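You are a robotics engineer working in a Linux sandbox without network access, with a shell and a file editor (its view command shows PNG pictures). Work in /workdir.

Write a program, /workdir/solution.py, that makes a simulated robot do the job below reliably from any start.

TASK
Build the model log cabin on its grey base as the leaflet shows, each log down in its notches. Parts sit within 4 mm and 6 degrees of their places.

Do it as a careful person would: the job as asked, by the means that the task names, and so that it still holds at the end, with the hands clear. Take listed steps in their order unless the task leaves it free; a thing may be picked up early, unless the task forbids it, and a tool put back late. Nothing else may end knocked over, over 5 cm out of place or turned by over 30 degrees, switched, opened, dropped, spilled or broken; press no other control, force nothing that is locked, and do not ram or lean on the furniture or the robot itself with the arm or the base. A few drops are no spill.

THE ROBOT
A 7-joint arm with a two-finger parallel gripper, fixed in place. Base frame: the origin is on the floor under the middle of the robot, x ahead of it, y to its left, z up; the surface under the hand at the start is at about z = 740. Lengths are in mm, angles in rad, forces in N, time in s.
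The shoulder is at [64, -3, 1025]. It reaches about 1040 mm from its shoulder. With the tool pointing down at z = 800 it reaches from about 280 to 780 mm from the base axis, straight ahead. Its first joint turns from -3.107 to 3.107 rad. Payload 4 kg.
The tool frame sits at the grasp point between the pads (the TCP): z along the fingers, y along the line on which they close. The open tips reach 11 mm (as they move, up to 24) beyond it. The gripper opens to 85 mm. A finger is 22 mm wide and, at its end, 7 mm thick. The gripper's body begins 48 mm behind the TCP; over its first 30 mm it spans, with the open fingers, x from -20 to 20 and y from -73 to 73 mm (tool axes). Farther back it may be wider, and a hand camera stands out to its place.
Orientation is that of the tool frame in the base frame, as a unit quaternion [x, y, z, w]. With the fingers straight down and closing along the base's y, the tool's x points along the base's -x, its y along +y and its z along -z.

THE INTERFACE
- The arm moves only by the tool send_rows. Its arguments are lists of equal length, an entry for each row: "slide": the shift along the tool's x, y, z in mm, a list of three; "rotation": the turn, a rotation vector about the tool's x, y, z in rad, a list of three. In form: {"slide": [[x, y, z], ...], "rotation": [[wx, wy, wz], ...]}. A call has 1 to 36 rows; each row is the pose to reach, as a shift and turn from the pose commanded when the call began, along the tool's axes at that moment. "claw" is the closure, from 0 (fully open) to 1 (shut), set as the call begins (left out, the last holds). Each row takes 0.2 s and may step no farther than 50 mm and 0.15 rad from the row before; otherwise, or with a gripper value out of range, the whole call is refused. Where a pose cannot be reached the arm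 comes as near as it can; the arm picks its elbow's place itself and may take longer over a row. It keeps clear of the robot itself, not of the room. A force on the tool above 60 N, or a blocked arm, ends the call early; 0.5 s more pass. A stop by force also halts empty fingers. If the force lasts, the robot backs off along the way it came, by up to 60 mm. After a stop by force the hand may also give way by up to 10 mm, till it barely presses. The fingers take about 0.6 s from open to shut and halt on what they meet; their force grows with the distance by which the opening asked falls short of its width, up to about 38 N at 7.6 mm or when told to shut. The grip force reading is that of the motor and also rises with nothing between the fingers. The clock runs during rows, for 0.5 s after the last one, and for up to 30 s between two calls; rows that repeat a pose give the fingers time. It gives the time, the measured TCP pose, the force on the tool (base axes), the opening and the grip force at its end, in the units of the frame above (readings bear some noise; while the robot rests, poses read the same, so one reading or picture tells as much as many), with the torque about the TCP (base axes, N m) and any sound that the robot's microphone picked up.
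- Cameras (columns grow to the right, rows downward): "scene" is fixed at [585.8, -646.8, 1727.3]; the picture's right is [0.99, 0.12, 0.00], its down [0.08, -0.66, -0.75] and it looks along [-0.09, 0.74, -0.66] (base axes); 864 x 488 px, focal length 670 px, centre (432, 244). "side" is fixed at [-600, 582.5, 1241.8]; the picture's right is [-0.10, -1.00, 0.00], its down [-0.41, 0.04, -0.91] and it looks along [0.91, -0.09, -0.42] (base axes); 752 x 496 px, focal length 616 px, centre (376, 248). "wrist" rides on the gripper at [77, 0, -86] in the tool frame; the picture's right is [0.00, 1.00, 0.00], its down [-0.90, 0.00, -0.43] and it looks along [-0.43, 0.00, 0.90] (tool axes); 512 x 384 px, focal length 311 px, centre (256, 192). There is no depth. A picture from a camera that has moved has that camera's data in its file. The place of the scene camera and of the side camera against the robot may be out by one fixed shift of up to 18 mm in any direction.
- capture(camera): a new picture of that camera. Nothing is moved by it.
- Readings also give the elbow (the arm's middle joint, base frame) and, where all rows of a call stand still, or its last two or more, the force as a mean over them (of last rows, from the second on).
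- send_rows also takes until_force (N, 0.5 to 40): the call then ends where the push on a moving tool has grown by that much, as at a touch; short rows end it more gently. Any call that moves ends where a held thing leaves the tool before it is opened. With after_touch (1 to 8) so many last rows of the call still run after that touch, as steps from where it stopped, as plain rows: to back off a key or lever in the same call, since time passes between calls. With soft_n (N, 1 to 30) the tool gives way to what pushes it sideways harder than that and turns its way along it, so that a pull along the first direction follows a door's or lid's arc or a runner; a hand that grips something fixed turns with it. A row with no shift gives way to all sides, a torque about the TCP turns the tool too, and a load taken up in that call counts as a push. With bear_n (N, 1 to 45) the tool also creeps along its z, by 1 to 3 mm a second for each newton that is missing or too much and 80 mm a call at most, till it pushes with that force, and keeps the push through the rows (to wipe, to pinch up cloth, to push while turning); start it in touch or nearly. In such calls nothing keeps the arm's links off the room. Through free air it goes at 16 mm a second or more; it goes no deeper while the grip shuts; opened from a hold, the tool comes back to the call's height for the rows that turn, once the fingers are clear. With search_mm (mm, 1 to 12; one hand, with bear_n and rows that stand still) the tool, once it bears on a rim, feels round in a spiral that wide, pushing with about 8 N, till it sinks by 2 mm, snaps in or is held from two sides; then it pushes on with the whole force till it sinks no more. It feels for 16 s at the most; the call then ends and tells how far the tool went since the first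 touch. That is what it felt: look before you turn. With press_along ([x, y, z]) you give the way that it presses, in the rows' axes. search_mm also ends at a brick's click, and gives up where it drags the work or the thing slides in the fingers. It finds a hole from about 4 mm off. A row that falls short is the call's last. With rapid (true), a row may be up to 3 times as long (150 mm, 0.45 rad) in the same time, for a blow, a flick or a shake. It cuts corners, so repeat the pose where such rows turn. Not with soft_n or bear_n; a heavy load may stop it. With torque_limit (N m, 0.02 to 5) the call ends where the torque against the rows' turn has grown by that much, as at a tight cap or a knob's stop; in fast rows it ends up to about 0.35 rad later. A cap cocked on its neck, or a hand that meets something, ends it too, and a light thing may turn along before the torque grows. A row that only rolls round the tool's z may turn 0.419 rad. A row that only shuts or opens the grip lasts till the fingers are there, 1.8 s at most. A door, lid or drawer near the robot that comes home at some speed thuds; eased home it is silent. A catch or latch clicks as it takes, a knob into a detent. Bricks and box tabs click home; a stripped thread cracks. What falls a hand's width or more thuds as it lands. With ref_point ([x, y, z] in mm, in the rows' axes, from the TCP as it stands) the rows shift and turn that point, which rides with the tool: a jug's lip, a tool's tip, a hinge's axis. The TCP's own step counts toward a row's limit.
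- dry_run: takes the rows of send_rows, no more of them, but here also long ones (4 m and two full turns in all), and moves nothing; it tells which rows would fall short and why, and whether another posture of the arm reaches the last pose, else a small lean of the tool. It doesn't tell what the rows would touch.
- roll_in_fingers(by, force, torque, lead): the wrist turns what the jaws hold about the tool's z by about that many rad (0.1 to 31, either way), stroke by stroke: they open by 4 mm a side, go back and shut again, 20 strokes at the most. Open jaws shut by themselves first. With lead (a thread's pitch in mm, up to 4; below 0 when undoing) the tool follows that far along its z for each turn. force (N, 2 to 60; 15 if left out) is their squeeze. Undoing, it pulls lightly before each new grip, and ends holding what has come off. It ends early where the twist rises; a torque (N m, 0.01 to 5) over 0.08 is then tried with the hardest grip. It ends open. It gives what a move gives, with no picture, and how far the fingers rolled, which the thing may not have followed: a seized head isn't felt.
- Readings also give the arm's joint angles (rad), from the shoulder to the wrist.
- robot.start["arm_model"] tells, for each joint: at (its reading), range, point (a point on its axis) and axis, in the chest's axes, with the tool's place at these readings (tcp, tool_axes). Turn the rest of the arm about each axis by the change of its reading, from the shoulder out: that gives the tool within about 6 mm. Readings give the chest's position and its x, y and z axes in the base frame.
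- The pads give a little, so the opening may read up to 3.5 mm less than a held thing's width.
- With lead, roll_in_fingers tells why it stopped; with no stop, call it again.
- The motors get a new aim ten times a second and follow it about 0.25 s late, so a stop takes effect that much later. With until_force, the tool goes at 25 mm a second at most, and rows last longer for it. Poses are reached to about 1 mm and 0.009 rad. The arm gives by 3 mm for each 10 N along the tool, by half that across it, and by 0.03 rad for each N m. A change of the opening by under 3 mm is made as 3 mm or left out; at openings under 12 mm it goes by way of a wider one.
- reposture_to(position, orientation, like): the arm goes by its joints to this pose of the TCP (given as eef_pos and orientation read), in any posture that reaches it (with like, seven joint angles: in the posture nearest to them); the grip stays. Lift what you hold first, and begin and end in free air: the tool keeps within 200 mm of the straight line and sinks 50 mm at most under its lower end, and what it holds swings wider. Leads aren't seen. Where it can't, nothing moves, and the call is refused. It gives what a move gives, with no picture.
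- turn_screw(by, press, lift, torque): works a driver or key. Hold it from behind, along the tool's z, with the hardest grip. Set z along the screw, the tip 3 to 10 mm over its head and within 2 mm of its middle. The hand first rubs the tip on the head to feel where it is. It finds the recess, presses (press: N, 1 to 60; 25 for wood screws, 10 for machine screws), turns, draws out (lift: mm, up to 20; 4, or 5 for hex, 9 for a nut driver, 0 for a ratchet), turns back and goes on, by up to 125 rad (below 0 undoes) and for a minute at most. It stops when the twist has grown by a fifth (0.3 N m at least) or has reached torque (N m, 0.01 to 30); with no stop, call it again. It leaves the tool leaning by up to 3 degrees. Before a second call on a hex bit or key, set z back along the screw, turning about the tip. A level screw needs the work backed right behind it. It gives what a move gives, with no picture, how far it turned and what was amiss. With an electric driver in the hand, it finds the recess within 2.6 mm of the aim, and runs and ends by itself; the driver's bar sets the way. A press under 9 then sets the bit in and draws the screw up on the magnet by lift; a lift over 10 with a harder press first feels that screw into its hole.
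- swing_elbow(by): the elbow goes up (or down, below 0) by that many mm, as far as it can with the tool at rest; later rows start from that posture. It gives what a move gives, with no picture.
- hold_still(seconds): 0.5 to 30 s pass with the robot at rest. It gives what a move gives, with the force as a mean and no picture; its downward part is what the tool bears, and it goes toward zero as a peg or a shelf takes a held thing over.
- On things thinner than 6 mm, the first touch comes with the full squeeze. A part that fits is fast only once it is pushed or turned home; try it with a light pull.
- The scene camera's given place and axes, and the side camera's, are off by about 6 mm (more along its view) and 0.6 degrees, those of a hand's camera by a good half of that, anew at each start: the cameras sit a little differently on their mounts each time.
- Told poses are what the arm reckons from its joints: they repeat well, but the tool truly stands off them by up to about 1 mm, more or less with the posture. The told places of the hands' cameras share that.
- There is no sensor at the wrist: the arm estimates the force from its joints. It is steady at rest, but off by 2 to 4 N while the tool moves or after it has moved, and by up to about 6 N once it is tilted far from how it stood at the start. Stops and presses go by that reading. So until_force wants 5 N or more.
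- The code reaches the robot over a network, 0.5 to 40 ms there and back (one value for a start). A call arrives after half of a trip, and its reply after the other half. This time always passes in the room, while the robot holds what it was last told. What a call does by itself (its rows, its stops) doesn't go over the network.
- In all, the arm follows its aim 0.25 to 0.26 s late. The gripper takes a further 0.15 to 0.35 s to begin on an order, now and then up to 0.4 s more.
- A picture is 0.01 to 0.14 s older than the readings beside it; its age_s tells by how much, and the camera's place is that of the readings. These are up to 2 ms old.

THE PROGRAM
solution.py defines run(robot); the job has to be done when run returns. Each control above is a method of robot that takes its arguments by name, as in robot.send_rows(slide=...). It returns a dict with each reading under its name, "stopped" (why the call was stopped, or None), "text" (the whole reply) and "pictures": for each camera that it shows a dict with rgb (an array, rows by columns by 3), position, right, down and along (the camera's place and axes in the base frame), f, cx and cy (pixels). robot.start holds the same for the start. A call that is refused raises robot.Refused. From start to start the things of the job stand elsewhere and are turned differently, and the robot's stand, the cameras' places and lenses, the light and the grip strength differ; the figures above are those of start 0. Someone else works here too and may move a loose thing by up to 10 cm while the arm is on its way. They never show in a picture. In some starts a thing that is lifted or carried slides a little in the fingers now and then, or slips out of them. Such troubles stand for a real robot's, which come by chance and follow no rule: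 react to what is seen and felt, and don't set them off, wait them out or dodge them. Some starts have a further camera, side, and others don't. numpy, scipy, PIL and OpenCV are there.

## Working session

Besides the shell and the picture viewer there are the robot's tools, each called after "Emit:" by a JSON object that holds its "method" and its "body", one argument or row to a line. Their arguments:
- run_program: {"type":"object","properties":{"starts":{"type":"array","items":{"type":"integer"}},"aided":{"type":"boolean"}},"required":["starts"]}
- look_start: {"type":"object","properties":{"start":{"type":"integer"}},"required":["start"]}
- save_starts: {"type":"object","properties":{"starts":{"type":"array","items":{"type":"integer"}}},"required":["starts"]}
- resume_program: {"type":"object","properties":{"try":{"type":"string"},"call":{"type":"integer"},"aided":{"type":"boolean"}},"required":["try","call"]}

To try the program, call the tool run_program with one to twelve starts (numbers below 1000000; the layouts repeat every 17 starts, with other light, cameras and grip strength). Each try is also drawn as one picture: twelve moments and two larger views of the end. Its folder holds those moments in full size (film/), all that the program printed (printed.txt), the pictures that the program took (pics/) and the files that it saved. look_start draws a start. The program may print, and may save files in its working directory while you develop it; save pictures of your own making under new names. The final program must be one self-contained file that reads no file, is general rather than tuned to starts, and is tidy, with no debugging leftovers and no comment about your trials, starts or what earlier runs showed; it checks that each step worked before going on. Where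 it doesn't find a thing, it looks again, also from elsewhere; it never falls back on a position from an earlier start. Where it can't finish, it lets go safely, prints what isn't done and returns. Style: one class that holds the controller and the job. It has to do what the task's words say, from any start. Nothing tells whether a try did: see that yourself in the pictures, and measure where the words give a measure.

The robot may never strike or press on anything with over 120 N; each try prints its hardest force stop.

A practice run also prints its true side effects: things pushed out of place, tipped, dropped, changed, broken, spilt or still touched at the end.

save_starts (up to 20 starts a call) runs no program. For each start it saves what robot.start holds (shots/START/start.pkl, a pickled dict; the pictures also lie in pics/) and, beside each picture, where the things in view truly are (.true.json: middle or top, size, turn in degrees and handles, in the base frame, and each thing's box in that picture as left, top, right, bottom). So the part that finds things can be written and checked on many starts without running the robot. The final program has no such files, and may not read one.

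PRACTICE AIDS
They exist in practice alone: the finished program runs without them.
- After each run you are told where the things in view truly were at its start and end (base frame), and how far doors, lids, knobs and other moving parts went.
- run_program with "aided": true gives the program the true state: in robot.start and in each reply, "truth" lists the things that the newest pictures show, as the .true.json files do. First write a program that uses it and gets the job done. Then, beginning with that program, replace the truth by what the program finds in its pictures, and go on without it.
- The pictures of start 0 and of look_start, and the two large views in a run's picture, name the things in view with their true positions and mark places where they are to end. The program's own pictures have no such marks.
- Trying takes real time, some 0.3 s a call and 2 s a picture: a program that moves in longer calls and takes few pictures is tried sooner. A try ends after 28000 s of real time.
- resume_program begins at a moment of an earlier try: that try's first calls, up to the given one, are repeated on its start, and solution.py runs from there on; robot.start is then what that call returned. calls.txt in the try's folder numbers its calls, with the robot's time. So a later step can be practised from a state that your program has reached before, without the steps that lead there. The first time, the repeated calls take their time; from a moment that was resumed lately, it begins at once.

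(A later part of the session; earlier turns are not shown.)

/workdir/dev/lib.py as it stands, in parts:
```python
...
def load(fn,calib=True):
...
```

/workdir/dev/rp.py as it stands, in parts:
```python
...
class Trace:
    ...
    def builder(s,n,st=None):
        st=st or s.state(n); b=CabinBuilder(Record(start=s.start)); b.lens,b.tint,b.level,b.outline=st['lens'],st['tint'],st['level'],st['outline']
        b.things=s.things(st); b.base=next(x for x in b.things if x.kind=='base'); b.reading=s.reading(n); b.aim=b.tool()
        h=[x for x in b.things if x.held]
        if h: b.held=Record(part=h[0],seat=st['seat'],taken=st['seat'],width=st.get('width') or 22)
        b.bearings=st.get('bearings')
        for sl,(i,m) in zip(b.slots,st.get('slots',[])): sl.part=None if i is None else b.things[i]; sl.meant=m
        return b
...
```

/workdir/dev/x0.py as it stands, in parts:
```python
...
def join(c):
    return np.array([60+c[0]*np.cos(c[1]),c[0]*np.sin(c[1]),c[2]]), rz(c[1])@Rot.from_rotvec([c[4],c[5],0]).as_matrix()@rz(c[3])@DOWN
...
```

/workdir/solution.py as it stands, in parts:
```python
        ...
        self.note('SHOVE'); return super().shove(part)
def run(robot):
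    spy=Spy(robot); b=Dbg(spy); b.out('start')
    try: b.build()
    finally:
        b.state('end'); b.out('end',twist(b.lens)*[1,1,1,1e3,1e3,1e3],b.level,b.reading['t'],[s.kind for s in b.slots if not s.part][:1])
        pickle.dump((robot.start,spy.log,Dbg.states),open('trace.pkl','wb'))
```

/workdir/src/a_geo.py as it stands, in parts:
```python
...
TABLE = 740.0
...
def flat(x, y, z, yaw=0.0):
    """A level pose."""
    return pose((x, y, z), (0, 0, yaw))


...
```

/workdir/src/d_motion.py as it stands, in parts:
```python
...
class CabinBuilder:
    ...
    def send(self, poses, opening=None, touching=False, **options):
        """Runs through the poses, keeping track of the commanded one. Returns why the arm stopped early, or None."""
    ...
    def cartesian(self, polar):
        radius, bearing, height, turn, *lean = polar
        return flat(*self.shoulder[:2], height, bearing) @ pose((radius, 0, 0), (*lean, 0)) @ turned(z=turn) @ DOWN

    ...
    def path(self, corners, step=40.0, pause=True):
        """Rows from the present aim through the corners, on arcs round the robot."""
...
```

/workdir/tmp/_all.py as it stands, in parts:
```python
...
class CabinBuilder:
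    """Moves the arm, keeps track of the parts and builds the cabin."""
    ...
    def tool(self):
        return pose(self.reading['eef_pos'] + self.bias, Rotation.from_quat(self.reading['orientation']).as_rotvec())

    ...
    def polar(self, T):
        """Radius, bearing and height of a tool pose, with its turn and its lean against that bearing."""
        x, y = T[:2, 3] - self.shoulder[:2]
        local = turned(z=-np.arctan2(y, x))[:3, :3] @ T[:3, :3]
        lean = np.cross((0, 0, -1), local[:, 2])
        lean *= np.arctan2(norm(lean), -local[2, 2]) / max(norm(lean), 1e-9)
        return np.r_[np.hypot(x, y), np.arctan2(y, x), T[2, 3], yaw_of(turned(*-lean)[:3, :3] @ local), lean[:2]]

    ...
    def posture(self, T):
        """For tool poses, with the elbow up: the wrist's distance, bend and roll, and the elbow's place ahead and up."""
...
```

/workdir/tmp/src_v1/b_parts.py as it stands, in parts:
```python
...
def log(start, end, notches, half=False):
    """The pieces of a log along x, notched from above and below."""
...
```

```bash
cd /workdir/dev && cat > t30.py <<'E'
from rp import *
t=Trace('015_start28')
b=t.builder(141)
print([j for j in t.start['arm_model']['range']])
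for n in list(range(100,104))+list(range(136,168)):
    name,k,o=t.log[n-1]
    if name=='capture': continue
    b.reading=o
    T=b.tool()
    print(n,name,np.round(o['joint angles'],2),np.round(o['eef_pos']),np.round(o['elbow']),np.round(b.polar(T)[[1,3,4,5]],2), np.round(b.posture(T),2))
print(t.log[142][2]['text'][:900])
E
python t30.py
```

```text
[[-3.05433, 3.05433], [-2.19911, 2.19911], [-3.05433, 3.05433], [0.03491, 2.53073], [-3.05433, 3.05433], [-2.04204, 2.04204], [-3.05433, 3.05433]]
100 send_rows [ 2.31 -0.96  1.91  0.8   1.07  1.36 -0.38] [ 729. -315. 1057.] [ 302. -243. 1269.] [-0.44 -0.    0.01 -0.44] [ 682.94    1.16    0.    293.14 1326.6 ]
102 send_rows [ 2.04 -0.96  1.92  0.81  1.07  1.35 -0.38] [ 618. -484. 1058.] [ 226. -299. 1271.] [-0.71  0.   -0.   -0.45] [ 681.36    1.15    0.    291.23 1328.44]
137 send_rows [ 2.89 -1.27  1.93  1.26  1.16  1.35 -0.8 ] [636. 155. 778.] [ 451.  -85. 1155.] [ 0.26 -0.15 -0.01  0.01] [ 604.15    0.97    0.16  343.07 1268.37]
139 send_rows [ 2.89 -1.27  1.93  1.26  1.16  1.36 -0.79] [636. 155. 778.] [ 452.  -85. 1154.] [ 0.26 -0.15 -0.01  0.01] [ 604.65    0.98    0.16  343.33 1268.  ]
140 send_rows [ 2.9  -1.18  1.88  1.2   1.09  1.46 -0.75] [637. 156. 847.] [ 439.  -80. 1190.] [ 0.26 -0.15 -0.01  0.01] [ 616.96    1.12    0.16  321.09 1296.68]
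142 swing_elbow [ 3.04 -0.98  2.4   1.19  0.65  1.23 -0.53] [637. 156. 847.] [ 406.  -20. 1264.] [ 0.26 -0.15 -0.01  0.01] [ 616.94    1.12    0.16  321.12 1296.64]
143 send_rows [ 3.06 -1.28  1.66  1.38  1.27  1.55 -1.21] [550. 280. 840.] [ 461.  -20. 1151.] [ 0.52 -0.46 -0.01  0.  ] [ 579.09    1.      0.46  300.81 1318.96]
145 send_rows [ 3.06 -1.29  1.64  1.38  1.29  1.56 -1.22] [549. 281. 839.] [ 462.  -20. 1147.] [ 0.52 -0.46 -0.01  0.  ] [ 579.08    1.      0.46  301.11 1318.65]
147 send_rows [ 3.06 -1.28  1.67  1.41  1.27  1.52 -1.25] [544. 284. 832.] [ 461.  -21. 1150.] [ 0.53 -0.47  0.   -0.  ] [ 572.78    0.97    0.47  300.82 1318.94]
148 send_rows [ 3.06 -1.22  1.58  1.34  1.23  1.64 -1.22] [544. 282. 893.] [ 453.  -20. 1175.] [ 0.53 -0.47  0.   -0.01] [ 586.45    1.11    0.47  276.58 1341.83]
149 swing_elbow [ 3.06 -1.19  1.63  1.34  1.19  1.59 -1.2 ] [544. 282. 892.] [ 448.  -19. 1186.] [ 0.53 -0.47  0.   -0.01] [ 586.4     1.11    0.47  277.17 1341.32]
150 send_rows [ 3.06 -1.18  1.65  1.35  1.18  1.57 -1.18] [544. 284. 893.] [ 446.  -19. 1192.] [ 0.53 -0.46  0.   -0.01] [ 585.44    1.1     0.46  276.14 1342.22]
152 swing_elbow [ 3.06 -1.18  1.65  1.35  1.18  1.57 -1.18] [544. 284. 893.] [ 446.  -19. 1192.] [ 0.53 -0.46  0.   -0.01] [ 585.37    1.1     0.46  275.97 1342.36]
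153 send_rows [ 2.58 -1.37  1.34  1.92  1.35  1.14 -0.84] [508. 261. 906.] [ 414. -209. 1115.] [ 0.53  0.03  0.41 -0.41] [ 440.08    0.66    1.02  201.44 1394.15]
155 swing_elbow [ 2.9  -0.57  2.53  1.91 -0.4   0.49  0.65] [508. 261. 906.] [ 281.  -38. 1381.] [ 0.53  0.03  0.41 -0.41] [ 440.12    0.67    1.02  201.29 1394.23]
156 send_rows [ 3.06 -0.19  2.38  2.14  0.43  0.29 -0.36] [442. 289. 981.] [ 137.   10. 1439.] [ 0.65 -0.    0.   -0.59] [ 373.31    0.28    0.     66.31 1440.24]
158 send_rows [ 3.06 -0.81  1.65  2.05  1.47  1.2  -1.32] [439. 325. 943.] [ 360.  -12. 1320.] [ 0.71 -0.01 -0.2  -0.5 ] [ 401.86    0.43    0.75  128.47 1425.41]
160 swing_elbow [ 3.06 -0.79  1.66  2.05  1.46  1.18 -1.32] [439. 324. 944.] [ 355.  -12. 1325.] [ 0.71 -0.01 -0.2  -0.5 ] [ 401.88    0.43    0.76  127.83 1425.62]
161 send_rows [ 3.06 -0.91  1.61  1.99  1.45  1.27 -1.34] [446. 324. 931.] [ 387.  -15. 1290.] [ 0.7  -0.09 -0.17 -0.44] [ 418.44    0.46    0.65  145.53 1419.53]
163 send_rows [ 3.06 -0.9   1.66  1.97  1.42  1.22 -1.34] [450. 324. 922.] [ 384.  -15. 1293.] [ 0.69 -0.13 -0.15 -0.42] [ 424.64    0.46    0.61  155.69 1415.64]
165 send_rows [ 3.06 -1.01  1.58  1.95  1.46  1.34 -1.36] [454. 324. 911.] [ 413.  -18. 1254.] [ 0.69 -0.15 -0.14 -0.38] [ 432.33    0.47    0.57  168.1  1410.47]
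166 send_rows [ 3.01 -0.89  1.45  1.92  1.31  1.41 -1.32] [427. 315. 975.] [ 383.  -31. 1293.] [ 0.71 -0.18 -0.15 -0.38] [ 439.3     0.65    0.52  108.3  1431.33]
167 swing_elbow [ 3.05 -0.5   1.91  1.92  0.96  0.93 -1.06] [428. 314. 975.] [ 257.   -4. 1397.] [ 0.71 -0.18 -0.15 -0.38] [ 440.49    0.65    0.51  109.12 1431.11]
t: 244.0
eef_pos: [549.5, 279.7, 839.5]
orientation: [0.999, 0.032, 0.0, 0.003]
ft_force: [0.0, 1.0, 1.4]
ft_torque: [-0.2, -0.08, -0.07]
opening: 32.5
gripper_force: 0.1
joint angles: [3.061, -1.281, 1.658, 1.375, 1.272, 1.552, -1.213]
elbow: [461.0, -20.0, 1150.9]
out of reach, approached as far as the arm can: row 7 (row 7: joint 1 at its end (1 is at the shoulder); short by 38.0 mm and 0.0 rad)
joints allow a turn about the tool's z of: [1.745, -4.189]
chest position: [0.0, -0.1, 1024.7]
chest axes: [[1.0, 0.0, 0.0], [0.0, 1.0, 0.0], [0.0, 0.0, 1.0]]
```

```bash
cd /workdir/dev && cat > t30.py <<'E'
from rp import *
t=Trace(sys.argv[1])
b=t.builder(141)
for n in range(int(sys.argv[2]),int(sys.argv[3])):
    name,k,o=t.log[n-1]
    if name=='capture': continue
    b.reading=o
    T=b.tool()
    print(n,name[:5],np.round(o['joint angles'],2),np.round(o['eef_pos']),np.round(o['elbow']),np.round(b.polar(T)[[1,3,4,5]],2), np.round(b.posture(T),2)[3:])
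E
python t30.py 015_start28 1 100 | cut -c1-150; cat ../src/e_look.py
```

```text
2 send_ [ 2.26 -0.79  1.39  1.57  0.78  1.7   2.32] [ 466.    9. 1060.] [ 256. -221. 1325.] [ 0.02  3.11 -0.   -0.  ] [  97.73 1433.99]
3 send_ [ 1.54 -0.28  2.17  1.66  0.32  1.   -0.08] [ 398. -348. 1061.] [  72. -114. 1430.] [-0.8   0.16 -0.   -0.33] [  82.93 1437.25]
4 send_ [ 1.52 -0.28  2.21  1.67  0.3   0.98 -0.22] [ 385. -366. 1061.] [  70. -110. 1431.] [-0.84  0.   -0.   -0.34] [  83.71 1437.09]
6 send_ [ 1.74 -0.29  2.12  1.68  0.35  0.98 -0.27] [ 472. -264. 1060.] [  94. -112. 1429.] [-0.57  0.   -0.   -0.35] [  82.09 1437.42]
8 send_ [ 1.97 -0.31  2.05  1.68  0.4   1.   -0.31] [ 528. -144. 1061.] [ 122. -109. 1427.] [-0.3  -0.   -0.   -0.35] [  81.69 1437.49]
10 send_ [ 2.22 -0.33  2.01  1.68  0.43  1.   -0.34] [ 549.  -13. 1061.] [ 151.  -96. 1425.] [-0.02  0.   -0.   -0.35] [  82.39 1437.36]
12 send_ [ 2.46 -0.36  1.94  1.68  0.47  1.02 -0.38] [ 534.  120. 1061.] [ 179.  -78. 1421.] [ 0.25 -0.   -0.   -0.34] [  82.99 1437.24]
14 send_ [ 2.72 -0.38  1.9   1.68  0.51  1.03 -0.42] [ 484.  242. 1061.] [ 201.  -49. 1418.] [ 0.52 -0.   -0.   -0.34] [  82.15 1437.4 ]
16 send_ [ 2.97 -0.4   1.86  1.68  0.54  1.04 -0.44] [ 403.  348. 1061.] [ 217.  -13. 1415.] [ 0.79 -0.   -0.   -0.35] [  81.9  1437.45]
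18 send_ [ 3.06 -0.55  1.62  1.69  0.75  1.16 -0.62] [ 348.  393. 1062.] [ 274.   -5. 1387.] [ 0.94  0.    0.01 -0.35] [  79.66 1437.89]
20 send_ [ 3.06 -0.55  1.62  1.69  0.75  1.15 -0.62] [ 349.  393. 1061.] [ 274.   -5. 1387.] [ 0.94  0.    0.01 -0.35] [  80.39 1437.75]
22 send_ [ 3.06 -0.55  1.62  1.68  0.75  1.16 -0.62] [ 350.  394. 1061.] [ 275.   -5. 1387.] [ 0.94  0.    0.01 -0.35] [  81.18 1437.6 ]
24 send_ [ 3.06 -0.59  1.58  1.68  0.8   1.18 -0.66] [ 356.  394. 1062.] [ 288.   -7. 1379.] [ 0.93  0.    0.   -0.36] [  82.57 1437.32]
26 send_ [ 2.88 -0.87  1.91  1.04  1.01  1.28 -0.47] [ 736.  168. 1057.] [ 372.  -69. 1299.] [ 0.24 -0.    0.   -0.44] [ 252.16 1361.58]
28 send_ [ 2.61 -0.86  1.94  1.05  0.99  1.26 -0.47] [ 755.  -20. 1058.] [ 339. -147. 1304.] [-0.03  0.   -0.   -0.45] [ 249.08 1363.86]
30 send_ [ 2.34 -0.86  1.94  1.04  0.98  1.26 -0.46] [ 725. -206. 1058.] [ 289. -217. 1303.] [-0.3   0.    0.01 -0.44] [ 250.24 1363.01]
32 send_ [ 2.07 -0.85  1.97  1.04  0.95  1.25 -0.45] [ 645. -377. 1058.] [ 222. -266. 1308.] [-0.57  0.    0.01 -0.45] [ 249.79 1363.34]
34 send_ [ 1.81 -0.84  1.98  1.04  0.94  1.25 -0.45] [ 522. -521. 1059.] [ 146. -298. 1309.] [-0.84 -0.   -0.   -0.44] [ 250.12 1363.09]
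36 swing [ 2.09 -0.65  2.79  1.03  0.26  1.05 -0.11] [ 522. -521. 1058.] [ 201. -211. 1361.] [-0.84 -0.   -0.   -0.44] [ 250.08 1363.13]
37 send_ [ 2.86 -0.87  2.47  1.25  0.53  1.2  -2.17] [637.  48. 879.] [ 370.  -73. 1300.] [ 0.08 -1.85  0.    0.  ] [ 296.18 1323.61]
39 swing [ 3.02 -0.8   2.83  1.25  0.24  1.13 -1.98] [637.  48. 879.] [ 360.  -18. 1320.] [ 0.08 -1.85  0.    0.  ] [ 296.22 1323.58]
40 send_ [ 2.86 -0.95  2.34  0.97  0.62  1.44 -1.23] [678.  39. 923.] [ 391.  -78. 1273.] [ 0.06 -0.93  0.    0.01] [ 315.66 1302.96]
42 swing [ 3.04 -0.86  2.84  0.96  0.23  1.35 -1.01] [678.  39. 924.] [ 377.  -15. 1301.] [ 0.06 -0.93  0.    0.01] [ 315.57 1303.07]
43 send_ [ 2.9  -1.01  2.31  1.11  0.7   1.3  -0.37] [667.  82. 861.] [ 407.  -71. 1252.] [ 0.14  0.   -0.    0.01] [ 325.48 1291.42]
45 swing [ 3.03 -0.92  2.68  1.1   0.39  1.21 -0.19] [667.  82. 862.] [ 393.  -19. 1282.] [ 0.14  0.   -0.    0.01] [ 325.22 1291.74]
46 send_ [ 2.93 -0.98  2.26  1.1   0.72  1.35  0.56] [659. 112. 888.] [ 403.  -57. 1262.] [ 0.19  0.95 -0.    0.  ] [ 314.62 1304.14]
48 swing [ 3.06 -0.89  2.62  1.09  0.43  1.26  0.73] [659. 112. 888.] [ 386.  -10. 1291.] [ 0.19  0.95 -0.    0.  ] [ 314.59 1304.18]
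49 send_ [ 2.91 -0.87  2.26  1.23  0.66  1.32  1.42] [621. 123. 916.] [ 374.  -57. 1299.] [ 0.22  1.82 -0.01 -0.  ] [ 280.92 1338.  ]
51 send_ [ 2.98 -0.78  2.21  0.89  0.61  1.69  1.52] [ 622.  123. 1060.] [ 351.  -33. 1328.] [ 0.22  1.82 -0.01 -0.01] [ 259.98 1355.58]
52 send_ [ 3.06 -0.89  1.58  1.22  0.97  1.71  0.54] [ 511.  288. 1059.] [ 382.  -15. 1296.] [ 0.57  1.17 -0.   -0.09] [ 194.42 1397.89]
54 send_ [ 3.06 -0.8   1.61  1.36  0.88  1.58  0.24] [ 467.  316. 1059.] [ 356.  -13. 1323.] [ 0.66  0.88  0.   -0.14] [ 162.66 1412.79]
56 send_ [ 2.8  -0.55  1.63  1.66  0.68  1.26 -0.58] [ 424.  282. 1058.] [ 265.  -60. 1388.] [ 0.66  0.    0.   -0.24] [  83.22 1437.19]
58 send_ [ 2.52 -0.54  1.64  1.66  0.67  1.26 -0.58] [ 488.  173. 1058.] [ 240. -113. 1388.] [ 0.39  0.    0.01 -0.24] [  83.56 1437.12]
60 send_ [ 2.26 -0.54  1.65  1.65  0.67  1.26 -0.58] [ 519.   50. 1058.] [ 203. -155. 1389.] [ 0.11  0.    0.   -0.24] [  84.58 1436.91]
62 send_ [ 1.98 -0.54  1.64  1.66  0.68  1.26 -0.59] [ 516.  -77. 1058.] [ 155. -189. 1389.] [-0.17 -0.   -0.   -0.25] [  82.87 1437.26]
64 send_ [ 1.71 -0.54  1.65  1.65  0.67  1.26 -0.58] [ 478. -198. 1058.] [ 102. -207. 1389.] [-0.44  0.   -0.   -0.24] [  84.51 1436.93]
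66 send_ [ 1.43 -0.54  1.66  1.65  0.67  1.26 -0.57] [ 408. -305. 1058.] [  43. -209. 1390.] [-0.72  0.   -0.   -0.24] [  84.41 1436.95]
68 send_ [ 1.16 -0.53  1.66  1.65  0.66  1.25 -0.57] [ 313. -387. 1058.] [ -12. -194. 1391.] [-0.99 -0.    0.   -0.24] [  83.6  1437.11]
70 send_ [ 1.32 -0.61  1.81  1.55  0.85  1.08 -0.61] [ 370. -476. 1058.] [  14. -233. 1372.] [-0.99 -0.   -0.   -0.44] [ 133.3  1423.83]
72 send_ [ 1.6  -0.62  1.79  1.55  0.87  1.09 -0.63] [ 488. -373. 1059.] [  80. -240. 1370.] [-0.72 -0.   -0.01 -0.44] [ 132.99 1423.93]
74 send_ [ 1.87 -0.63  1.77  1.56  0.89  1.1  -0.64] [ 573. -242. 1058.] [ 144. -229. 1368.] [-0.44  0.   -0.01 -0.45] [ 132.18 1424.2 ]
76 send_ [ 2.14 -0.64  1.76  1.57  0.9   1.1  -0.66] [ 619.  -93. 1058.] [ 203. -201. 1366.] [-0.16 -0.   -0.   -0.45] [ 131.31 1424.49]
78 send_ [ 2.41 -0.65  1.74  1.56  0.92  1.12 -0.67] [ 623.   63. 1058.] [ 255. -156. 1364.] [ 0.11 -0.   -0.   -0.44] [ 132.19 1424.2 ]
80 send_ [ 2.68 -0.66  1.73  1.56  0.92  1.12 -0.67] [ 585.  213. 1057.] [ 293. -101. 1361.] [ 0.39 -0.    0.   -0.44] [ 132.62 1424.05]
82 send_ [ 2.96 -0.66  1.72  1.56  0.93  1.13 -0.67] [ 506.  348. 1058.] [ 312.  -34. 1360.] [ 0.66  0.01 -0.   -0.44] [ 131.88 1424.3 ]
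84 send_ [ 3.06 -0.74  1.62  1.56  1.02  1.2  -0.73] [ 465.  396. 1058.] [ 337.  -10. 1341.] [ 0.77  0.    0.   -0.44] [ 132.03 1424.25]
86 send_ [ 3.06 -0.74  1.61  1.56  1.03  1.21 -0.74] [ 464.  396. 1058.] [ 340.  -10. 1339.] [ 0.78  0.    0.   -0.44] [ 131.91 1424.29]
88 send_ [ 3.06 -0.76  1.58  1.57  1.07  1.23 -0.76] [ 464.  398. 1059.] [ 345.  -11. 1334.] [ 0.78  0.   -0.   -0.45] [ 130.54 1424.74]
90 send_ [ 3.06 -0.76  1.57  1.56  1.06  1.23 -0.75] [ 466.  398. 1059.] [ 347.  -12. 1333.] [ 0.78  0.    0.01 -0.45] [ 131.25 1424.51]
92 send_ [ 3.06 -0.75  1.59  1.56  1.05  1.21 -0.74] [ 467.  398. 1060.] [ 343.  -11. 1336.] [ 0.77  0.    0.01 -0.45] [ 132.47 1424.1 ]
94 send_ [ 3.06 -0.73  1.69  1.5   1.01  1.18 -0.7 ] [ 499.  392. 1061.] [ 337.   -9. 1342.] [ 0.73 -0.01  0.   -0.46] [ 147.99 1418.62]
96 send_ [ 2.86 -0.97  1.88  0.81  1.1   1.37 -0.38] [ 794.   82. 1058.] [ 394.  -83. 1267.] [ 0.11  0.    0.   -0.44] [ 291.81 1327.89]
98 send_ [ 2.58 -0.97  1.88  0.8   1.09  1.37 -0.38] [ 789. -121. 1057.] [ 359. -171. 1266.] [-0.16  0.    0.01 -0.44] [ 292.91 1326.82]

    # ------------------------------------------------------------ looking

    def take_in(self, picture):
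        view = make_view(picture, self.reading['opening'], self.mount, self.lens)
        self.bias = view.hand.T[:3, 3] - self.reading['eef_pos']
        if self.tint is not None:
            view.colours = colours(view, self.tint)
        return view

    def look(self):
        return self.take_in(self.robot.capture(camera='wrist')['pictures']['wrist'])

    def viewpoint(self, target, distance, turn=0.0, tilt=0.0, aside=0.0):
        """The tool pose from which the camera sees the target in its middle; with no tilts, from straight above."""
        return (flat(*target, self.bearing(target) + turn) @ turned(aside, tilt) @ pose((0, 0, distance))
                @ DOWN @ turned(z=PI / 2) @ inv(MOUNT))

    def look_from(self, ways):
        """A list with the view from the first of the tool poses that the arm can take with room to spare."""
        for T in ways:
            if np.isfinite(self.strain(T)) and self.clearance(T, 30, 85) > 25:
                return [] if self.travel(T, 85) else [self.look()]
        return []

    def look_round(self, target, distance=280):
        """Views of a spot from four sides."""
        views = []
        for tilt, aside in ((0.35, 0), (0, 0.38), (-0.35, 0), (0, -0.38)):
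            views += self.look_from(self.viewpoint(target, distance + more, 0, tilt + lean, aside)
                                    for lean in TILTS for more in (0, 70))
        return views

    def work_bearings(self):
        """Between which bearings the scene camera shows brown things at the table's height."""
        picture = self.robot.capture(camera='scene')['pictures']['scene']
        tones = np.log(np.asarray(picture['rgb'], np.float32) + 10)
        brown = (tones[..., 0] - tones[..., 1] > 0.3) & (tones[..., 1] - tones[..., 2] > 0.3)
        row, column = np.nonzero(cv2.erode(brown.astype(np.uint8), np.ones((2, 2))))
        rays = picture['along'] + (np.outer(column - picture['cx'], picture['right'])
                                   + np.outer(row - picture['cy'], picture['down'])) / picture['f']
        spots = picture['position'] + rays * (TABLE + 15 - picture['position'][2]) / rays[:, 2:] - self.shoulder
        spots = spots[(norm(spots[:, :2]) > 280) & (norm(spots[:, :2]) < 950)]
        if len(spots) < 200:
            return self.polar(self.aim)[1] + np.array([-1.3, 1.3])
        return np.percentile(np.arctan2(spots[:, 1], spots[:, 0]), (1, 99))

    def survey(self, margin=0.0, radii=(490, 730)):
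        """Views from above, on arcs over the table."""
        low, high = self.bearings + (-margin, margin)
        bearings = np.linspace(low, high, int((high - low) / 0.3) + 2)
        if self.polar(self.aim)[1] > bearings.mean():
            bearings = bearings[::-1]
        self.send(self.path([flat(0, 0, max(0, TABLE + 320 - self.aim[2, 3])) @ self.aim]), 85)
        views = []
        for radius in radii:
            for bearing in bearings:
                ways = [self.viewpoint(self.on_table(radius, bearing), 430, 0, tilt) for tilt in TILTS]
                self.send(self.path([min(ways, key=lambda T: np.isinf(self.strain(T)))]))
                views.append(self.look())
            bearings = bearings[::-1]
        return views

    def find_table(self, views):
        """Takes the table's tint and outline from the views."""
        self.tint = table_tint(views)
        for view in views:
            view.colours = colours(view, self.tint)
        plan = make_plan(views, [], self.level)
        bare = cv2.blur((plan_view(plan, ODD, 0) < -0.2) * 1.0, (15, 15)) > 0.8
        _, labels, stats, _ = cv2.connectedComponentsWithStats(bare.astype(np.uint8))
        if len(stats) < 2:
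            raise Unfinished('no table is to be seen')
        cells = np.argwhere(labels == 1 + stats[1:, cv2.CC_STAT_AREA].argmax())[:, ::-1]
        self.outline = cv2.convexHull((plan.corner + cells * plan.step).astype(np.float32))[:, 0]

    def inside(self, point):
        """How far a point lies within the table's edge."""
        return cv2.pointPolygonTest(self.outline, (float(point[0]), float(point[1])), True)

    def missing(self, kind):
        return KINDS[kind].count - sum(x.kind == kind for x in self.things)

    def judge(self, views, part):
        """How well edges and colours bear out that a part is where it is thought to be."""
        others = self.others(part)
        return agreement(views, part, others)[0] * max(contrast(views, part, others), 0)

    def detect(self, views, kinds, fallen=False):
        """Adds the missing parts that the views show, standing on the table or in any way that they may have fallen."""
        for kind in filter(self.missing, kinds):
            sort, others, found = KINDS[kind], self.others(), []
            plan, loose = make_plan(views, others, self.level), fallen and bool(sort.rests)
            spread = play(kind, 4) * (1 if loose else (0.75, 0.75, 0.12, 0, 0, 1))
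            turns = [way.turn for way in sort.rests if way.cost != 4] if loose else [turned()]
            for turn in turns[:1] if len(sort.twins) > 1 else turns:
                for T in candidates(kind, turn, plan, self.outline, 2 * self.missing(kind) + 8, loose):
                    near = sorted(views, key=lambda view: norm(view.eye[:2, 3] - T[:2, 3]))[:6]
                    for twin in sort.twins[:len(sort.twins) if loose else 1]:
                        part = thing(kind, T @ twin)
                        fit(near, [part], others, spread, rounds=1 + loose)
                        if kind != 'gable' or evidence(near, [part], others) > evidence(near, [thing('cross log', part.T)], others):
                            found.append((self.judge(near, part), part))
            self.note('tried', kind, *[round(pair[0], 2) for pair in sorted(found, key=lambda pair: -pair[0])[:8]])
            for score, part in sorted(found, key=lambda pair: -pair[0]):
                if self.missing(kind) and score > sort.least and gap(part.shape, part.T, self.others()) > -3:
                    part.twins = sort.twins if loose else sort.twins[sort.twins[:, 2, 2] > 0.9]
                    part.votes = np.zeros(len(part.twins))
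                    self.things.append(part)
                    self.tell_apart(views, part)
                    self.note('found', part, score, part.T[:3, 3], part.T[2, :3])

    def seat_camera(self, views):
        """Looks at the base from several sides and works out how the camera really sits on the hand."""
        close = []
        for turn, distance in ((-1.9, 250), (-1.0, 300), (0, 230), (1.0, 260), (1.9, 290)):
            close += self.look_from(self.viewpoint(self.base.T[:3, 3], distance, turn * share, tilt)
                                    for share in (1, 0.8, 0.6) for tilt in (0.45, 0.3, 0.15, 0.6, 0))
        useful = close + sorted(views, key=lambda view: norm(view.eye[:2, 3] - self.base.T[:2, 3]))[:5]
        for _ in range(2):
            self.lens = calibrate(useful, self.base, self.lens)
            for view in views + close:
                set_lens(view, self.lens)
        self.level = self.base.T[2, 3]
        return close

    def take_stock(self):
        """Finds the table, the base and all parts, and calibrates the wrist camera."""
        self.bearings = self.work_bearings()
        views = []
        for margin, radii in ((0, (490, 730)), (0.5, (430, 600, 770))):
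            views += self.survey(margin, radii)
            self.find_table(views)
            self.detect(views, ('base', 'leaflet', 'roof'))
            if not self.missing('base'):
                break
        else:
            raise Unfinished('the base is not to be found')
        self.base = next(x for x in self.things if x.kind == 'base')
        views += self.seat_camera(views)
        self.find_table(views)
        self.things, self.base.place = [self.base], np.eye(4)
        self.detect(views, KINDS)

    # ------------------------------------------------------------ keeping track

    def cabin(self):
        return [x for x in self.things if x.place is not None]

    def loose(self, kind=None):
        return [x for x in self.others() if x.place is None and x.kind != 'leaflet' and kind in (None, x.kind)]

    def built(self, step):
        return [slot for slot in self.slots if slot.step == step and slot.part]

    def next_slot(self):
        return next((slot for slot in self.slots if not slot.part), None)

    def by_cabin(self, part):
        return gap(part.shape, resting(part.kind, part.T, self.level), self.cabin(), 40) < 40

    def forget(self, part):
        """Gives up a part's pose; it will be looked for round there."""
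        self.things = [x for x in self.things if x is not part]
        self.lost.append(part)

    def tell_apart(self, views, part):
        """Keeps, of the poses that look nearly the same, the one that all views so far bear out best."""
        if len(part.twins) > 1:
            others, rivals = self.others(part), [thing(part.kind, part.T @ twin) for twin in part.twins]
            for rival in rivals:
                fit(views, [rival], others, play(part.kind, 1), rounds=0)
            part.votes += [evidence(views, [rival], others) for rival in rivals]
            best = part.votes.argmax()
            if apart(part.T, rivals[best].T)[1] > 0.4:
                part.T, part.twins = rivals[best].T, inv(part.twins[best]) @ part.twins

    def confirm(self, views, part, strictness=0.9):
        """Refits a loose part; tells whether it is still there, or None if the views don't show enough of it."""
        others, before = self.others(part), part.T
        if agreement(views, part, others)[1] < 0.3 * len(part.shape.points):
            return None
        fit(views, [part], others, np.array([2, 2, 0.5, 0.004, 0.004, 2.5 / part.shape.radius]), flat(*part.T[:3, 3]))
        self.tell_apart(views, part)
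        score = agreement(views, part, others)[0] * (0.35 + 0.65 * colour_shares(views, part, others)[0])
        if score < strictness * KINDS[part.kind].least:
            part.T = before
            return False
        return True

    def review(self, views, target=None):
        """Checks the loose parts against new views, the target most strictly, and forgets those that are gone."""
        for part in self.loose():
            if self.confirm(views, part, 0.9 if part is target or len(views) > 1 else 0.55) is False:
                self.forget(part)

    def search(self, views):
        """Looks in the views for what is missing, in the next place on the cabin and anywhere else."""
        self.review(views)
        slot = self.next_slot()
        if slot and self.missing(slot.kind):
            part, others = thing(slot.kind, self.goal(slot)), self.others()
            if agreement(views, part, others)[1] > len(part.shape.points) / 2 and contrast(views, part, others) > 0.1:
                self.adopt(views, part, slot)
        self.detect(views, KINDS, fallen=True)

    def find_missing(self):
        """Looks for parts that aren't where they were: first round their last places, then everywhere."""
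        for _ in range(5):
            self.lost = [x for x in self.lost if self.missing(x.kind)]
            if self.lost:
                part = self.lost.pop()
                height = max([x.T[2, 3] for x in self.cabin()]) if self.by_cabin(part) else self.level
                self.search(self.look_round(np.r_[part.T[:2, 3], (height + self.level) / 2 + 10]))
        for margin, radii in ((0.15, (430, 600, 770)), (0.5, (400, 520, 680))):
            slot = self.next_slot()
            if slot and (sum(map(self.missing, KINDS)) > self.unseen or not self.loose(slot.kind)):
                self.search(self.survey(margin, radii))
        self.lost, self.unseen = [], sum(map(self.missing, KINDS))

    def see_held(self, view, roll=0.0):
        """Measures how the part sits in the fingers and takes it out of the view. Returns how well it fits there."""
        part, tool = self.held.part, view.hand.T
        part.T = tool @ self.held.taken
        refit([view], [part], self.others() + [view.hand], (0.8, 0.5, 0.3, 0.015, 0.004, 0.005),
              (1 + 5 * abs(tool[2, 0]), 0.6, 6, 0.04 + roll, 0.07, 0.01),
              tool @ pose((0, 0, finger_tip(self.reading['opening']) - 8)))
        self.held.seat = inv(tool) @ part.T
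        score = agreement([view], part, self.others() + [view.hand])[0]
        self.note(' held', score, twist(inv(self.held.taken) @ self.held.seat))
        if roll or apart(self.held.taken, self.held.seat)[0] > 4:
            self.held.taken = self.held.seat
        view.open = view.open * (cv2.dilate(silhouette(view, [part]), np.ones((7, 7))) == 0)
        return score

    def see_cabin(self, views, step=0):
        """Measures where the cabin stands, and where the parts of one step sit on it."""
        cabin, others = self.cabin(), self.others()
        upright = flat(*self.base.T[:2, 3], self.level, yaw_of(self.base.T))
        for part in cabin:
            part.T = upright @ part.place
        if sum(len(edges.pixel) for edges in all_edges(views, cabin, others)) > 150:
            refit(views, cabin, others, (0.7, 0.7, 0.5, 0.002, 0.002, 0.004), (2, 2, 0.6, 0.002, 0.002, 0.015), upright)
        self.note(' cabin', twist(inv(upright) @ self.base.T), *agreement(views, self.base, others))
        for part in (slot.part for slot in self.built(step)):
            fit(views, [part], others, play(part.kind, 0.4) * (1, 1, 0, 0, 0, 1), rounds=0)
            part.place = inv(self.base.T) @ part.T

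    def goal(self, slot):
        """Where a part belongs: at its place, drawn a little toward the parts below where these sit off theirs."""
        below = self.built(slot.step - 1)
        if slot.kind == 'chimney':
            return self.base.T @ below[0].part.place @ inv(below[0].meant) @ slot.place
        wire, rows, offsets = apply(slot.place, shape_of(slot.kind).wire), [np.diag([0.1, 0.1, 10])], [np.zeros(3)]
        for lower in below:
            touch = wire[depth(lower.part.shape, apply(inv(lower.place), wire)) > -2.5]
            if len(touch):
                x, y = touch.mean(0)[:2] - slot.place[:2, 3]
                rows.append([(1, 0, -y), (0, 1, x)])
                offsets.append((apply(lower.part.place @ inv(lower.meant), touch) - touch).mean(0)[:2])
        pull = 0.4 * np.linalg.lstsq(np.vstack(rows), np.concatenate(offsets), rcond=None)[0]
        x, y, yaw = np.clip(pull, (-1, -1, -0.012), (1, 1, 0.012))
        return self.base.T @ flat(x, y, 0) @ slot.place @ turned(z=yaw)

    def sits(self, views, part, slot):
        """Measures a part on the cabin, and tells whether it is down in a place."""
        others, goal = self.others(part), self.goal(slot)
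        start = min((goal @ A for A in KINDS[part.kind].alike), key=lambda T: apart(T, part.T)[1])
        seen = thing(part.kind, start)
        refit(views, [seen], others, play(part.kind, 1), play(part.kind, 3), start)
        error = apply(seen.T, part.shape.corners) - apply(start, part.shape.corners)
        score = agreement(views, seen, others)[0]
        self.note('sits', part, score, twist(inv(start) @ seen.T), np.abs(error[:, 2]).max())
        if score < KINDS[part.kind].least or np.abs(error[:, 2]).max() > 2.8 or norm(error.mean(0)) > 2.8:
            return False
        seen.T = start
        fit(views, [seen], others, play(part.kind, 1.5) * (1, 1, 0, 0, 0, 1), flat(*start[:3, 3]))
        part.T, part.place = seen.T, inv(self.base.T) @ seen.T
        slot.meant = slot.place @ inv(goal) @ start
        return apart(start, seen.T)[1] < 0.07

    def adopt(self, views, part, slot):
        """Makes a part that sits in a place part of the cabin. Tells whether it does."""
        self.see_cabin(views)
        if self.sits(views, part, slot):
            slot.part, self.things = part, self.others(part) + [part]
        else:
            part.place = None
        return slot.part is part

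    def inspect(self):
        """Looks at the cabin from all round; uppermost parts that have left their places are given up."""
        top = max(x.T[2, 3] for x in self.cabin())
        views = self.look_round(np.r_[self.base.T[:2, 3], top], 250)
        self.see_cabin(views)
        self.shaken = False
        for slot in self.slots[::-1]:
            part = slot.part
            if part and gap(part.shape, flat(0, 0, 6) @ part.T, self.others(part)) > -2:
                if not self.sits(views, part, slot):
                    slot.part, self.shaken = None, True
                    self.forget(part)
```

```bash
cd /workdir/dev && cat > t31.py <<'E'
from lib import *
for i in range(0,37):
    s=pickle.load(open(f'/workdir/shots/{i}/start.pkl','rb'))
    b=CabinBuilder(Record(start=s))
    print(i,np.round(s['joint angles'],2),np.round(s['eef_pos']),np.round(s['elbow']),np.round(b.polar(b.aim)[[0,1,3,4,5]],2), np.round(s['chest position']))
print(s['arm_model'])
E
python t31.py | cut -c1-400; grep -n "DOWN\b" ../src/a_geo.py ../src/b_parts.py | head; grep -n "^HAND\|^SPAN\|^FOREARM\|^UPPER\|^TILTS" ../src/*.py
```

```text
0 [ 0.96  0.31 -0.02  1.62  0.    1.2   2.17] [ 299.  349. 1002.] [ 139.  103. 1425.] [422.8    0.97   2.17  -0.     0.  ] [   0.   -0. 1025.]
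1 [ 0.58  0.44 -0.14  1.28  0.06  1.43  2.42] [ 441.  302. 1053.] [ 211.   92. 1407.] [485.28   0.67   2.47  -0.    -0.  ] [  -0.    0. 1025.]
2 [-0.55  0.45 -1.24  1.45  0.43  1.54  2.47] [ 449.   99. 1089.] [ 206. -102. 1406.] [400.45   0.25   2.89  -0.    -0.  ] [   0.   -0. 1025.]
3 [ 0.7   0.45 -0.02  1.24  0.01  1.45  2.42] [ 434.  326. 1055.] [ 205.  114. 1403.] [496.52   0.72   2.43  -0.    -0.  ] [   0.   -0. 1025.]
4 [ 0.43  0.53  0.78  1.46 -0.38  1.3  -2.75] [543. -26. 992.] [ 259.   82. 1386.] [484.65  -0.05  -3.09   0.    -0.01] [  -0.   -0. 1025.]
5 [ 1.33  0.38 -0.09  1.57  0.04  1.2   1.71] [137. 439. 994.] [ 101.  148. 1417.] [446.73   1.4    1.74  -0.    -0.  ] [  -0.   -0. 1025.]
6 [-0.22  0.44 -0.83  1.62  0.34  1.24  2.47] [457. 144. 998.] [ 227.  -46. 1408.] [422.49   0.35   2.79  -0.    -0.  ] [  -0.   -0. 1025.]
7 [-0.74  0.69 -1.62  1.49  0.69  1.66  2.33] [ 457.   46. 1077.] [ 247. -186. 1353.] [400.6    0.11   3.03   0.    -0.  ] [  -0.   -0. 1025.]
8 [ 0.36  0.43 -0.33  1.3   0.14  1.43  2.46] [ 462.  258. 1056.] [ 225.   56. 1408.] [476.95   0.57   2.57  -0.    -0.  ] [   0.    0. 1025.]
9 [ 1.02  0.29 -0.07  1.45  0.02  1.4   2.05] [ 264.  376. 1066.] [ 127.   98. 1428.] [427.09   1.07   2.07  -0.    -0.  ] [   0.   -0. 1025.]
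10 [ 1.53  0.15 -0.01  1.61  0.    1.38  1.6 ] [  70.  370. 1073.] [  68.   61. 1441.] [370.56   1.55   1.59  -0.    -0.  ] [   0.   -0. 1025.]
11 [-0.84  0.67 -1.6   1.47  0.67  1.67  2.45] [ 460.    6. 1084.] [ 223. -198. 1359.] [399.38   0.02   3.12  -0.    -0.  ] [   0.   -0. 1025.]
12 [-0.54  0.45 -1.24  1.45  0.43  1.54  2.45] [ 448.  105. 1088.] [ 209. -100. 1406.] [401.61   0.26   2.88  -0.    -0.  ] [   0.   -0. 1025.]
13 [ 0.04  0.27 -0.55  1.47  0.14  1.44  2.55] [ 424.  176. 1083.] [ 168.   -2. 1431.] [404.11   0.45   2.69  -0.     0.  ] [  -0.   -0. 1025.]
14 [ 1.42  0.35 -0.02  1.5   0.01  1.29  1.7 ] [ 118.  444. 1022.] [  87.  143. 1420.] [447.57   1.44   1.7   -0.    -0.  ] [   0.    0. 1025.]
15 [ 0.25  0.5   0.72  1.42 -0.33  1.34 -2.66] [ 535.  -90. 1009.] [ 261.   45. 1392.] [483.89  -0.19  -2.96   0.     0.  ] [  -0.   -0. 1025.]
16 [ 1.04  0.29 -0.01  1.52  0.    1.33  2.09] [ 272.  370. 1044.] [ 126.  102. 1428.] [427.51   1.05   2.09  -0.    -0.  ] [  -0.   -0. 1025.]
17 [ 1.67  0.42 -0.01  1.54  0.    1.19  1.46] [  9. 460. 982.] [  49.  171. 1409.] [463.33   1.68   1.46  -0.     0.  ] [   0.   -0. 1025.]
18 [ 1.34  0.3  -0.04  1.57  0.01  1.28  1.76] [ 142.  415. 1028.] [  93.  118. 1427.] [424.22   1.37   1.77  -0.    -0.  ] [  -0.    0. 1025.]
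19 [ 1.65  0.33 -0.01  1.66  0.    1.16  1.48] [ 23. 422. 988.] [  55.  135. 1423.] [423.46   1.66   1.48   0.    -0.  ] [  -0.   -0. 1025.]
20 [ 0.28  0.51  0.71  1.44 -0.34  1.31 -2.68] [538. -78. 998.] [ 263.   51. 1390.] [484.17  -0.16  -2.98   0.    -0.  ] [   0.   -0. 1025.]
21 [-0.74  0.7  -1.63  1.5   0.71  1.66  2.31] [ 458.   44. 1073.] [ 249. -189. 1350.] [400.68   0.11   3.03  -0.    -0.  ] [  -0.   -0. 1025.]
22 [ 1.16  0.23 -0.02  1.5   0.    1.41  1.96] [ 216.  374. 1074.] [ 103.   85. 1435.] [406.29   1.18   1.96  -0.    -0.  ] [  -0.    0. 1025.]
23 [ 1.56  0.36 -0.02  1.42  0.01  1.36  1.57] [  58.  456. 1042.] [  68.  149. 1418.] [455.66   1.57   1.57   0.    -0.  ] [   0.    0. 1025.]
24 [-0.07  0.45 -0.69  1.4   0.28  1.4   2.52] [ 486.  166. 1044.] [ 238.  -20. 1406.] [457.57   0.37   2.77  -0.    -0.  ] [   0.    0. 1025.]
25 [ 0.11  0.56 -0.55  1.4   0.3   1.27  2.46] [509. 213. 982.] [ 280.   18. 1383.] [496.87   0.44   2.7    0.     0.  ] [   0.    0. 1025.]
26 [ 1.62  0.4  -0.02  1.5   0.01  1.24  1.49] [  28.  459. 1002.] [  57.  163. 1413.] [461.09   1.64   1.5   -0.     0.  ] [  -0.    0. 1025.]
27 [ 0.01  0.3  -0.62  1.55  0.18  1.35  2.48] [ 420.  188. 1051.] [ 181.   -5. 1428.] [405.38   0.48   2.66  -0.    -0.  ] [  -0.    0. 1024.]
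28 [ 2.26 -0.82  1.41  1.62  0.81  1.65  2.3 ] [ 466.    8. 1039.] [ 259. -227. 1318.] [406.89   0.02   3.12  -0.    -0.  ] [   0.   -0. 1025.]
29 [ 0.5   0.31 -0.18  1.36  0.05  1.48  2.46] [ 413.  258. 1088.] [ 174.   56. 1426.] [437.95   0.63   2.51  -0.    -0.  ] [   0.   -0. 1025.]
30 [ 1.21  0.35 -0.06  1.59  0.02  1.2   1.86] [193. 417. 996.] [ 116.  134. 1420.] [437.86   1.26   1.88  -0.    -0.  ] [   0.    0. 1025.]
31 [ 0.95  0.38 -0.1   1.54  0.04  1.23  2.09] [ 297.  383. 1002.] [ 155.  122. 1416.] [449.73   1.02   2.13  -0.    -0.  ] [  -0.   -0. 1025.]
32 [ 0.64  0.45 -0.07  1.23  0.03  1.46  2.44] [ 444.  313. 1058.] [ 211.  105. 1403.] [495.12   0.68   2.46  -0.    -0.  ] [   0.    0. 1025.]
33 [-0.1   0.24  0.6   1.48 -0.14  1.46 -2.44] [ 408. -213. 1088.] [ 164.  -17. 1432.] [408.19  -0.55  -2.59   0.    -0.  ] [   0.   -0. 1025.]
34 [ 0.98  0.28 -0.02  1.44  0.    1.41  2.15] [ 294.  358. 1070.] [ 130.   94. 1429.] [428.42   0.99   2.15  -0.    -0.  ] [  -0.    0. 1025.]
35 [ 0.93  0.3  -0.07  1.71  0.02  1.14  2.14] [285. 340. 986.] [ 138.   95. 1427.] [407.05   0.99   2.16   0.    -0.  ] [   0.    0. 1025.]
36 [ 1.6   0.42 -0.    1.52  0.    1.21  1.54] [ 43. 466. 987.] [  60.  172. 1409.] [466.4    1.61   1.53  -0.     0.  ] [  -0.   -0. 1025.]
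{'at': [1.60326, 0.42167, -0.00262, 1.5146, 0.00087, 1.2055, 1.53519], 'range': [[-3.05433, 3.05433], [-2.19911, 2.19911], [-3.05433, 3.05433], [0.03491, 2.53073], [-3.05433, 3.05433], [-2.04204, 2.04204], [-3.05433, 3.05433]], 'point': [[60.0, 0.0, -128.4], [65.4, 0.2, 0.0], [69.0, 86.4, 192.0], [59.8, 172.3, 383.9], [46.6, 366.6, 309.5], [42.9, 465.5, 271.6], [42.7, 465.4, 104.2]], 'axis': [[0.0
../src/b_parts.py:157:DOWN = turned(PI)
../src/b_parts.py:219:            take = centre @ turned(roll) @ turned(y=pitch) @ turned(z=flip) @ DOWN
../src/b_parts.py:153:UPPER_ARM, FOREARM, HAND, SPAN = 420.8, 314.4, 309.5, 728.0
../src/b_parts.py:156:TILTS = both_ways(0, 0.1, 0.2, 0.32, 0.45, 0.6, 0.8)
```

```bash
cd /workdir && cp solution.py tmp/sol_dbg_keep.py && cat build.sh && python - <<'E'
src=''.join(open(f'/workdir/src/{f}').read() for f in ['a_geo.py','b_parts.py','c_vision.py','d_motion.py','e_look.py','f_plan.py','g_job.py'])
src+='''

def run(robot):
    np.set_printoptions(suppress=True, precision=2, linewidth=200)
    b=CabinBuilder(robot)
    b.send(b.path([flat(0, 0, max(0, TABLE + 320 - b.aim[2, 3])) @ b.aim]), 85)
    bearing=b.polar(b.aim)[1]
    T=b.cartesian((420, bearing, TABLE + 330, 0, 0, 0))
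    try:
        r=robot.reposture_to(position=T[:3,3].tolist(), orientation=Rotation.from_matrix(T[:3,:3]).as_quat().tolist(), like=[bearing, 0.3, 0, 1.5, 0, 1.35, 0])
        print(np.array(r['joint angles']), r['t'], r['stopped'], r['eef_pos'], T[:3,3], r['text'][-300:])
    except robot.Refused as e: print('refused',e)
'''
open('/workdir/solution.py','w').write(src)
E
```

```text
#!/bin/bash
cd /workdir
if [ -n "$1" ]; then cat src/[a-y]_*.py "$@" > solution.py; else cat src/[a-z]_*.py | grep -v 'self\.note(' > solution.py; fi
python -m py_compile solution.py && wc -l solution.py
```

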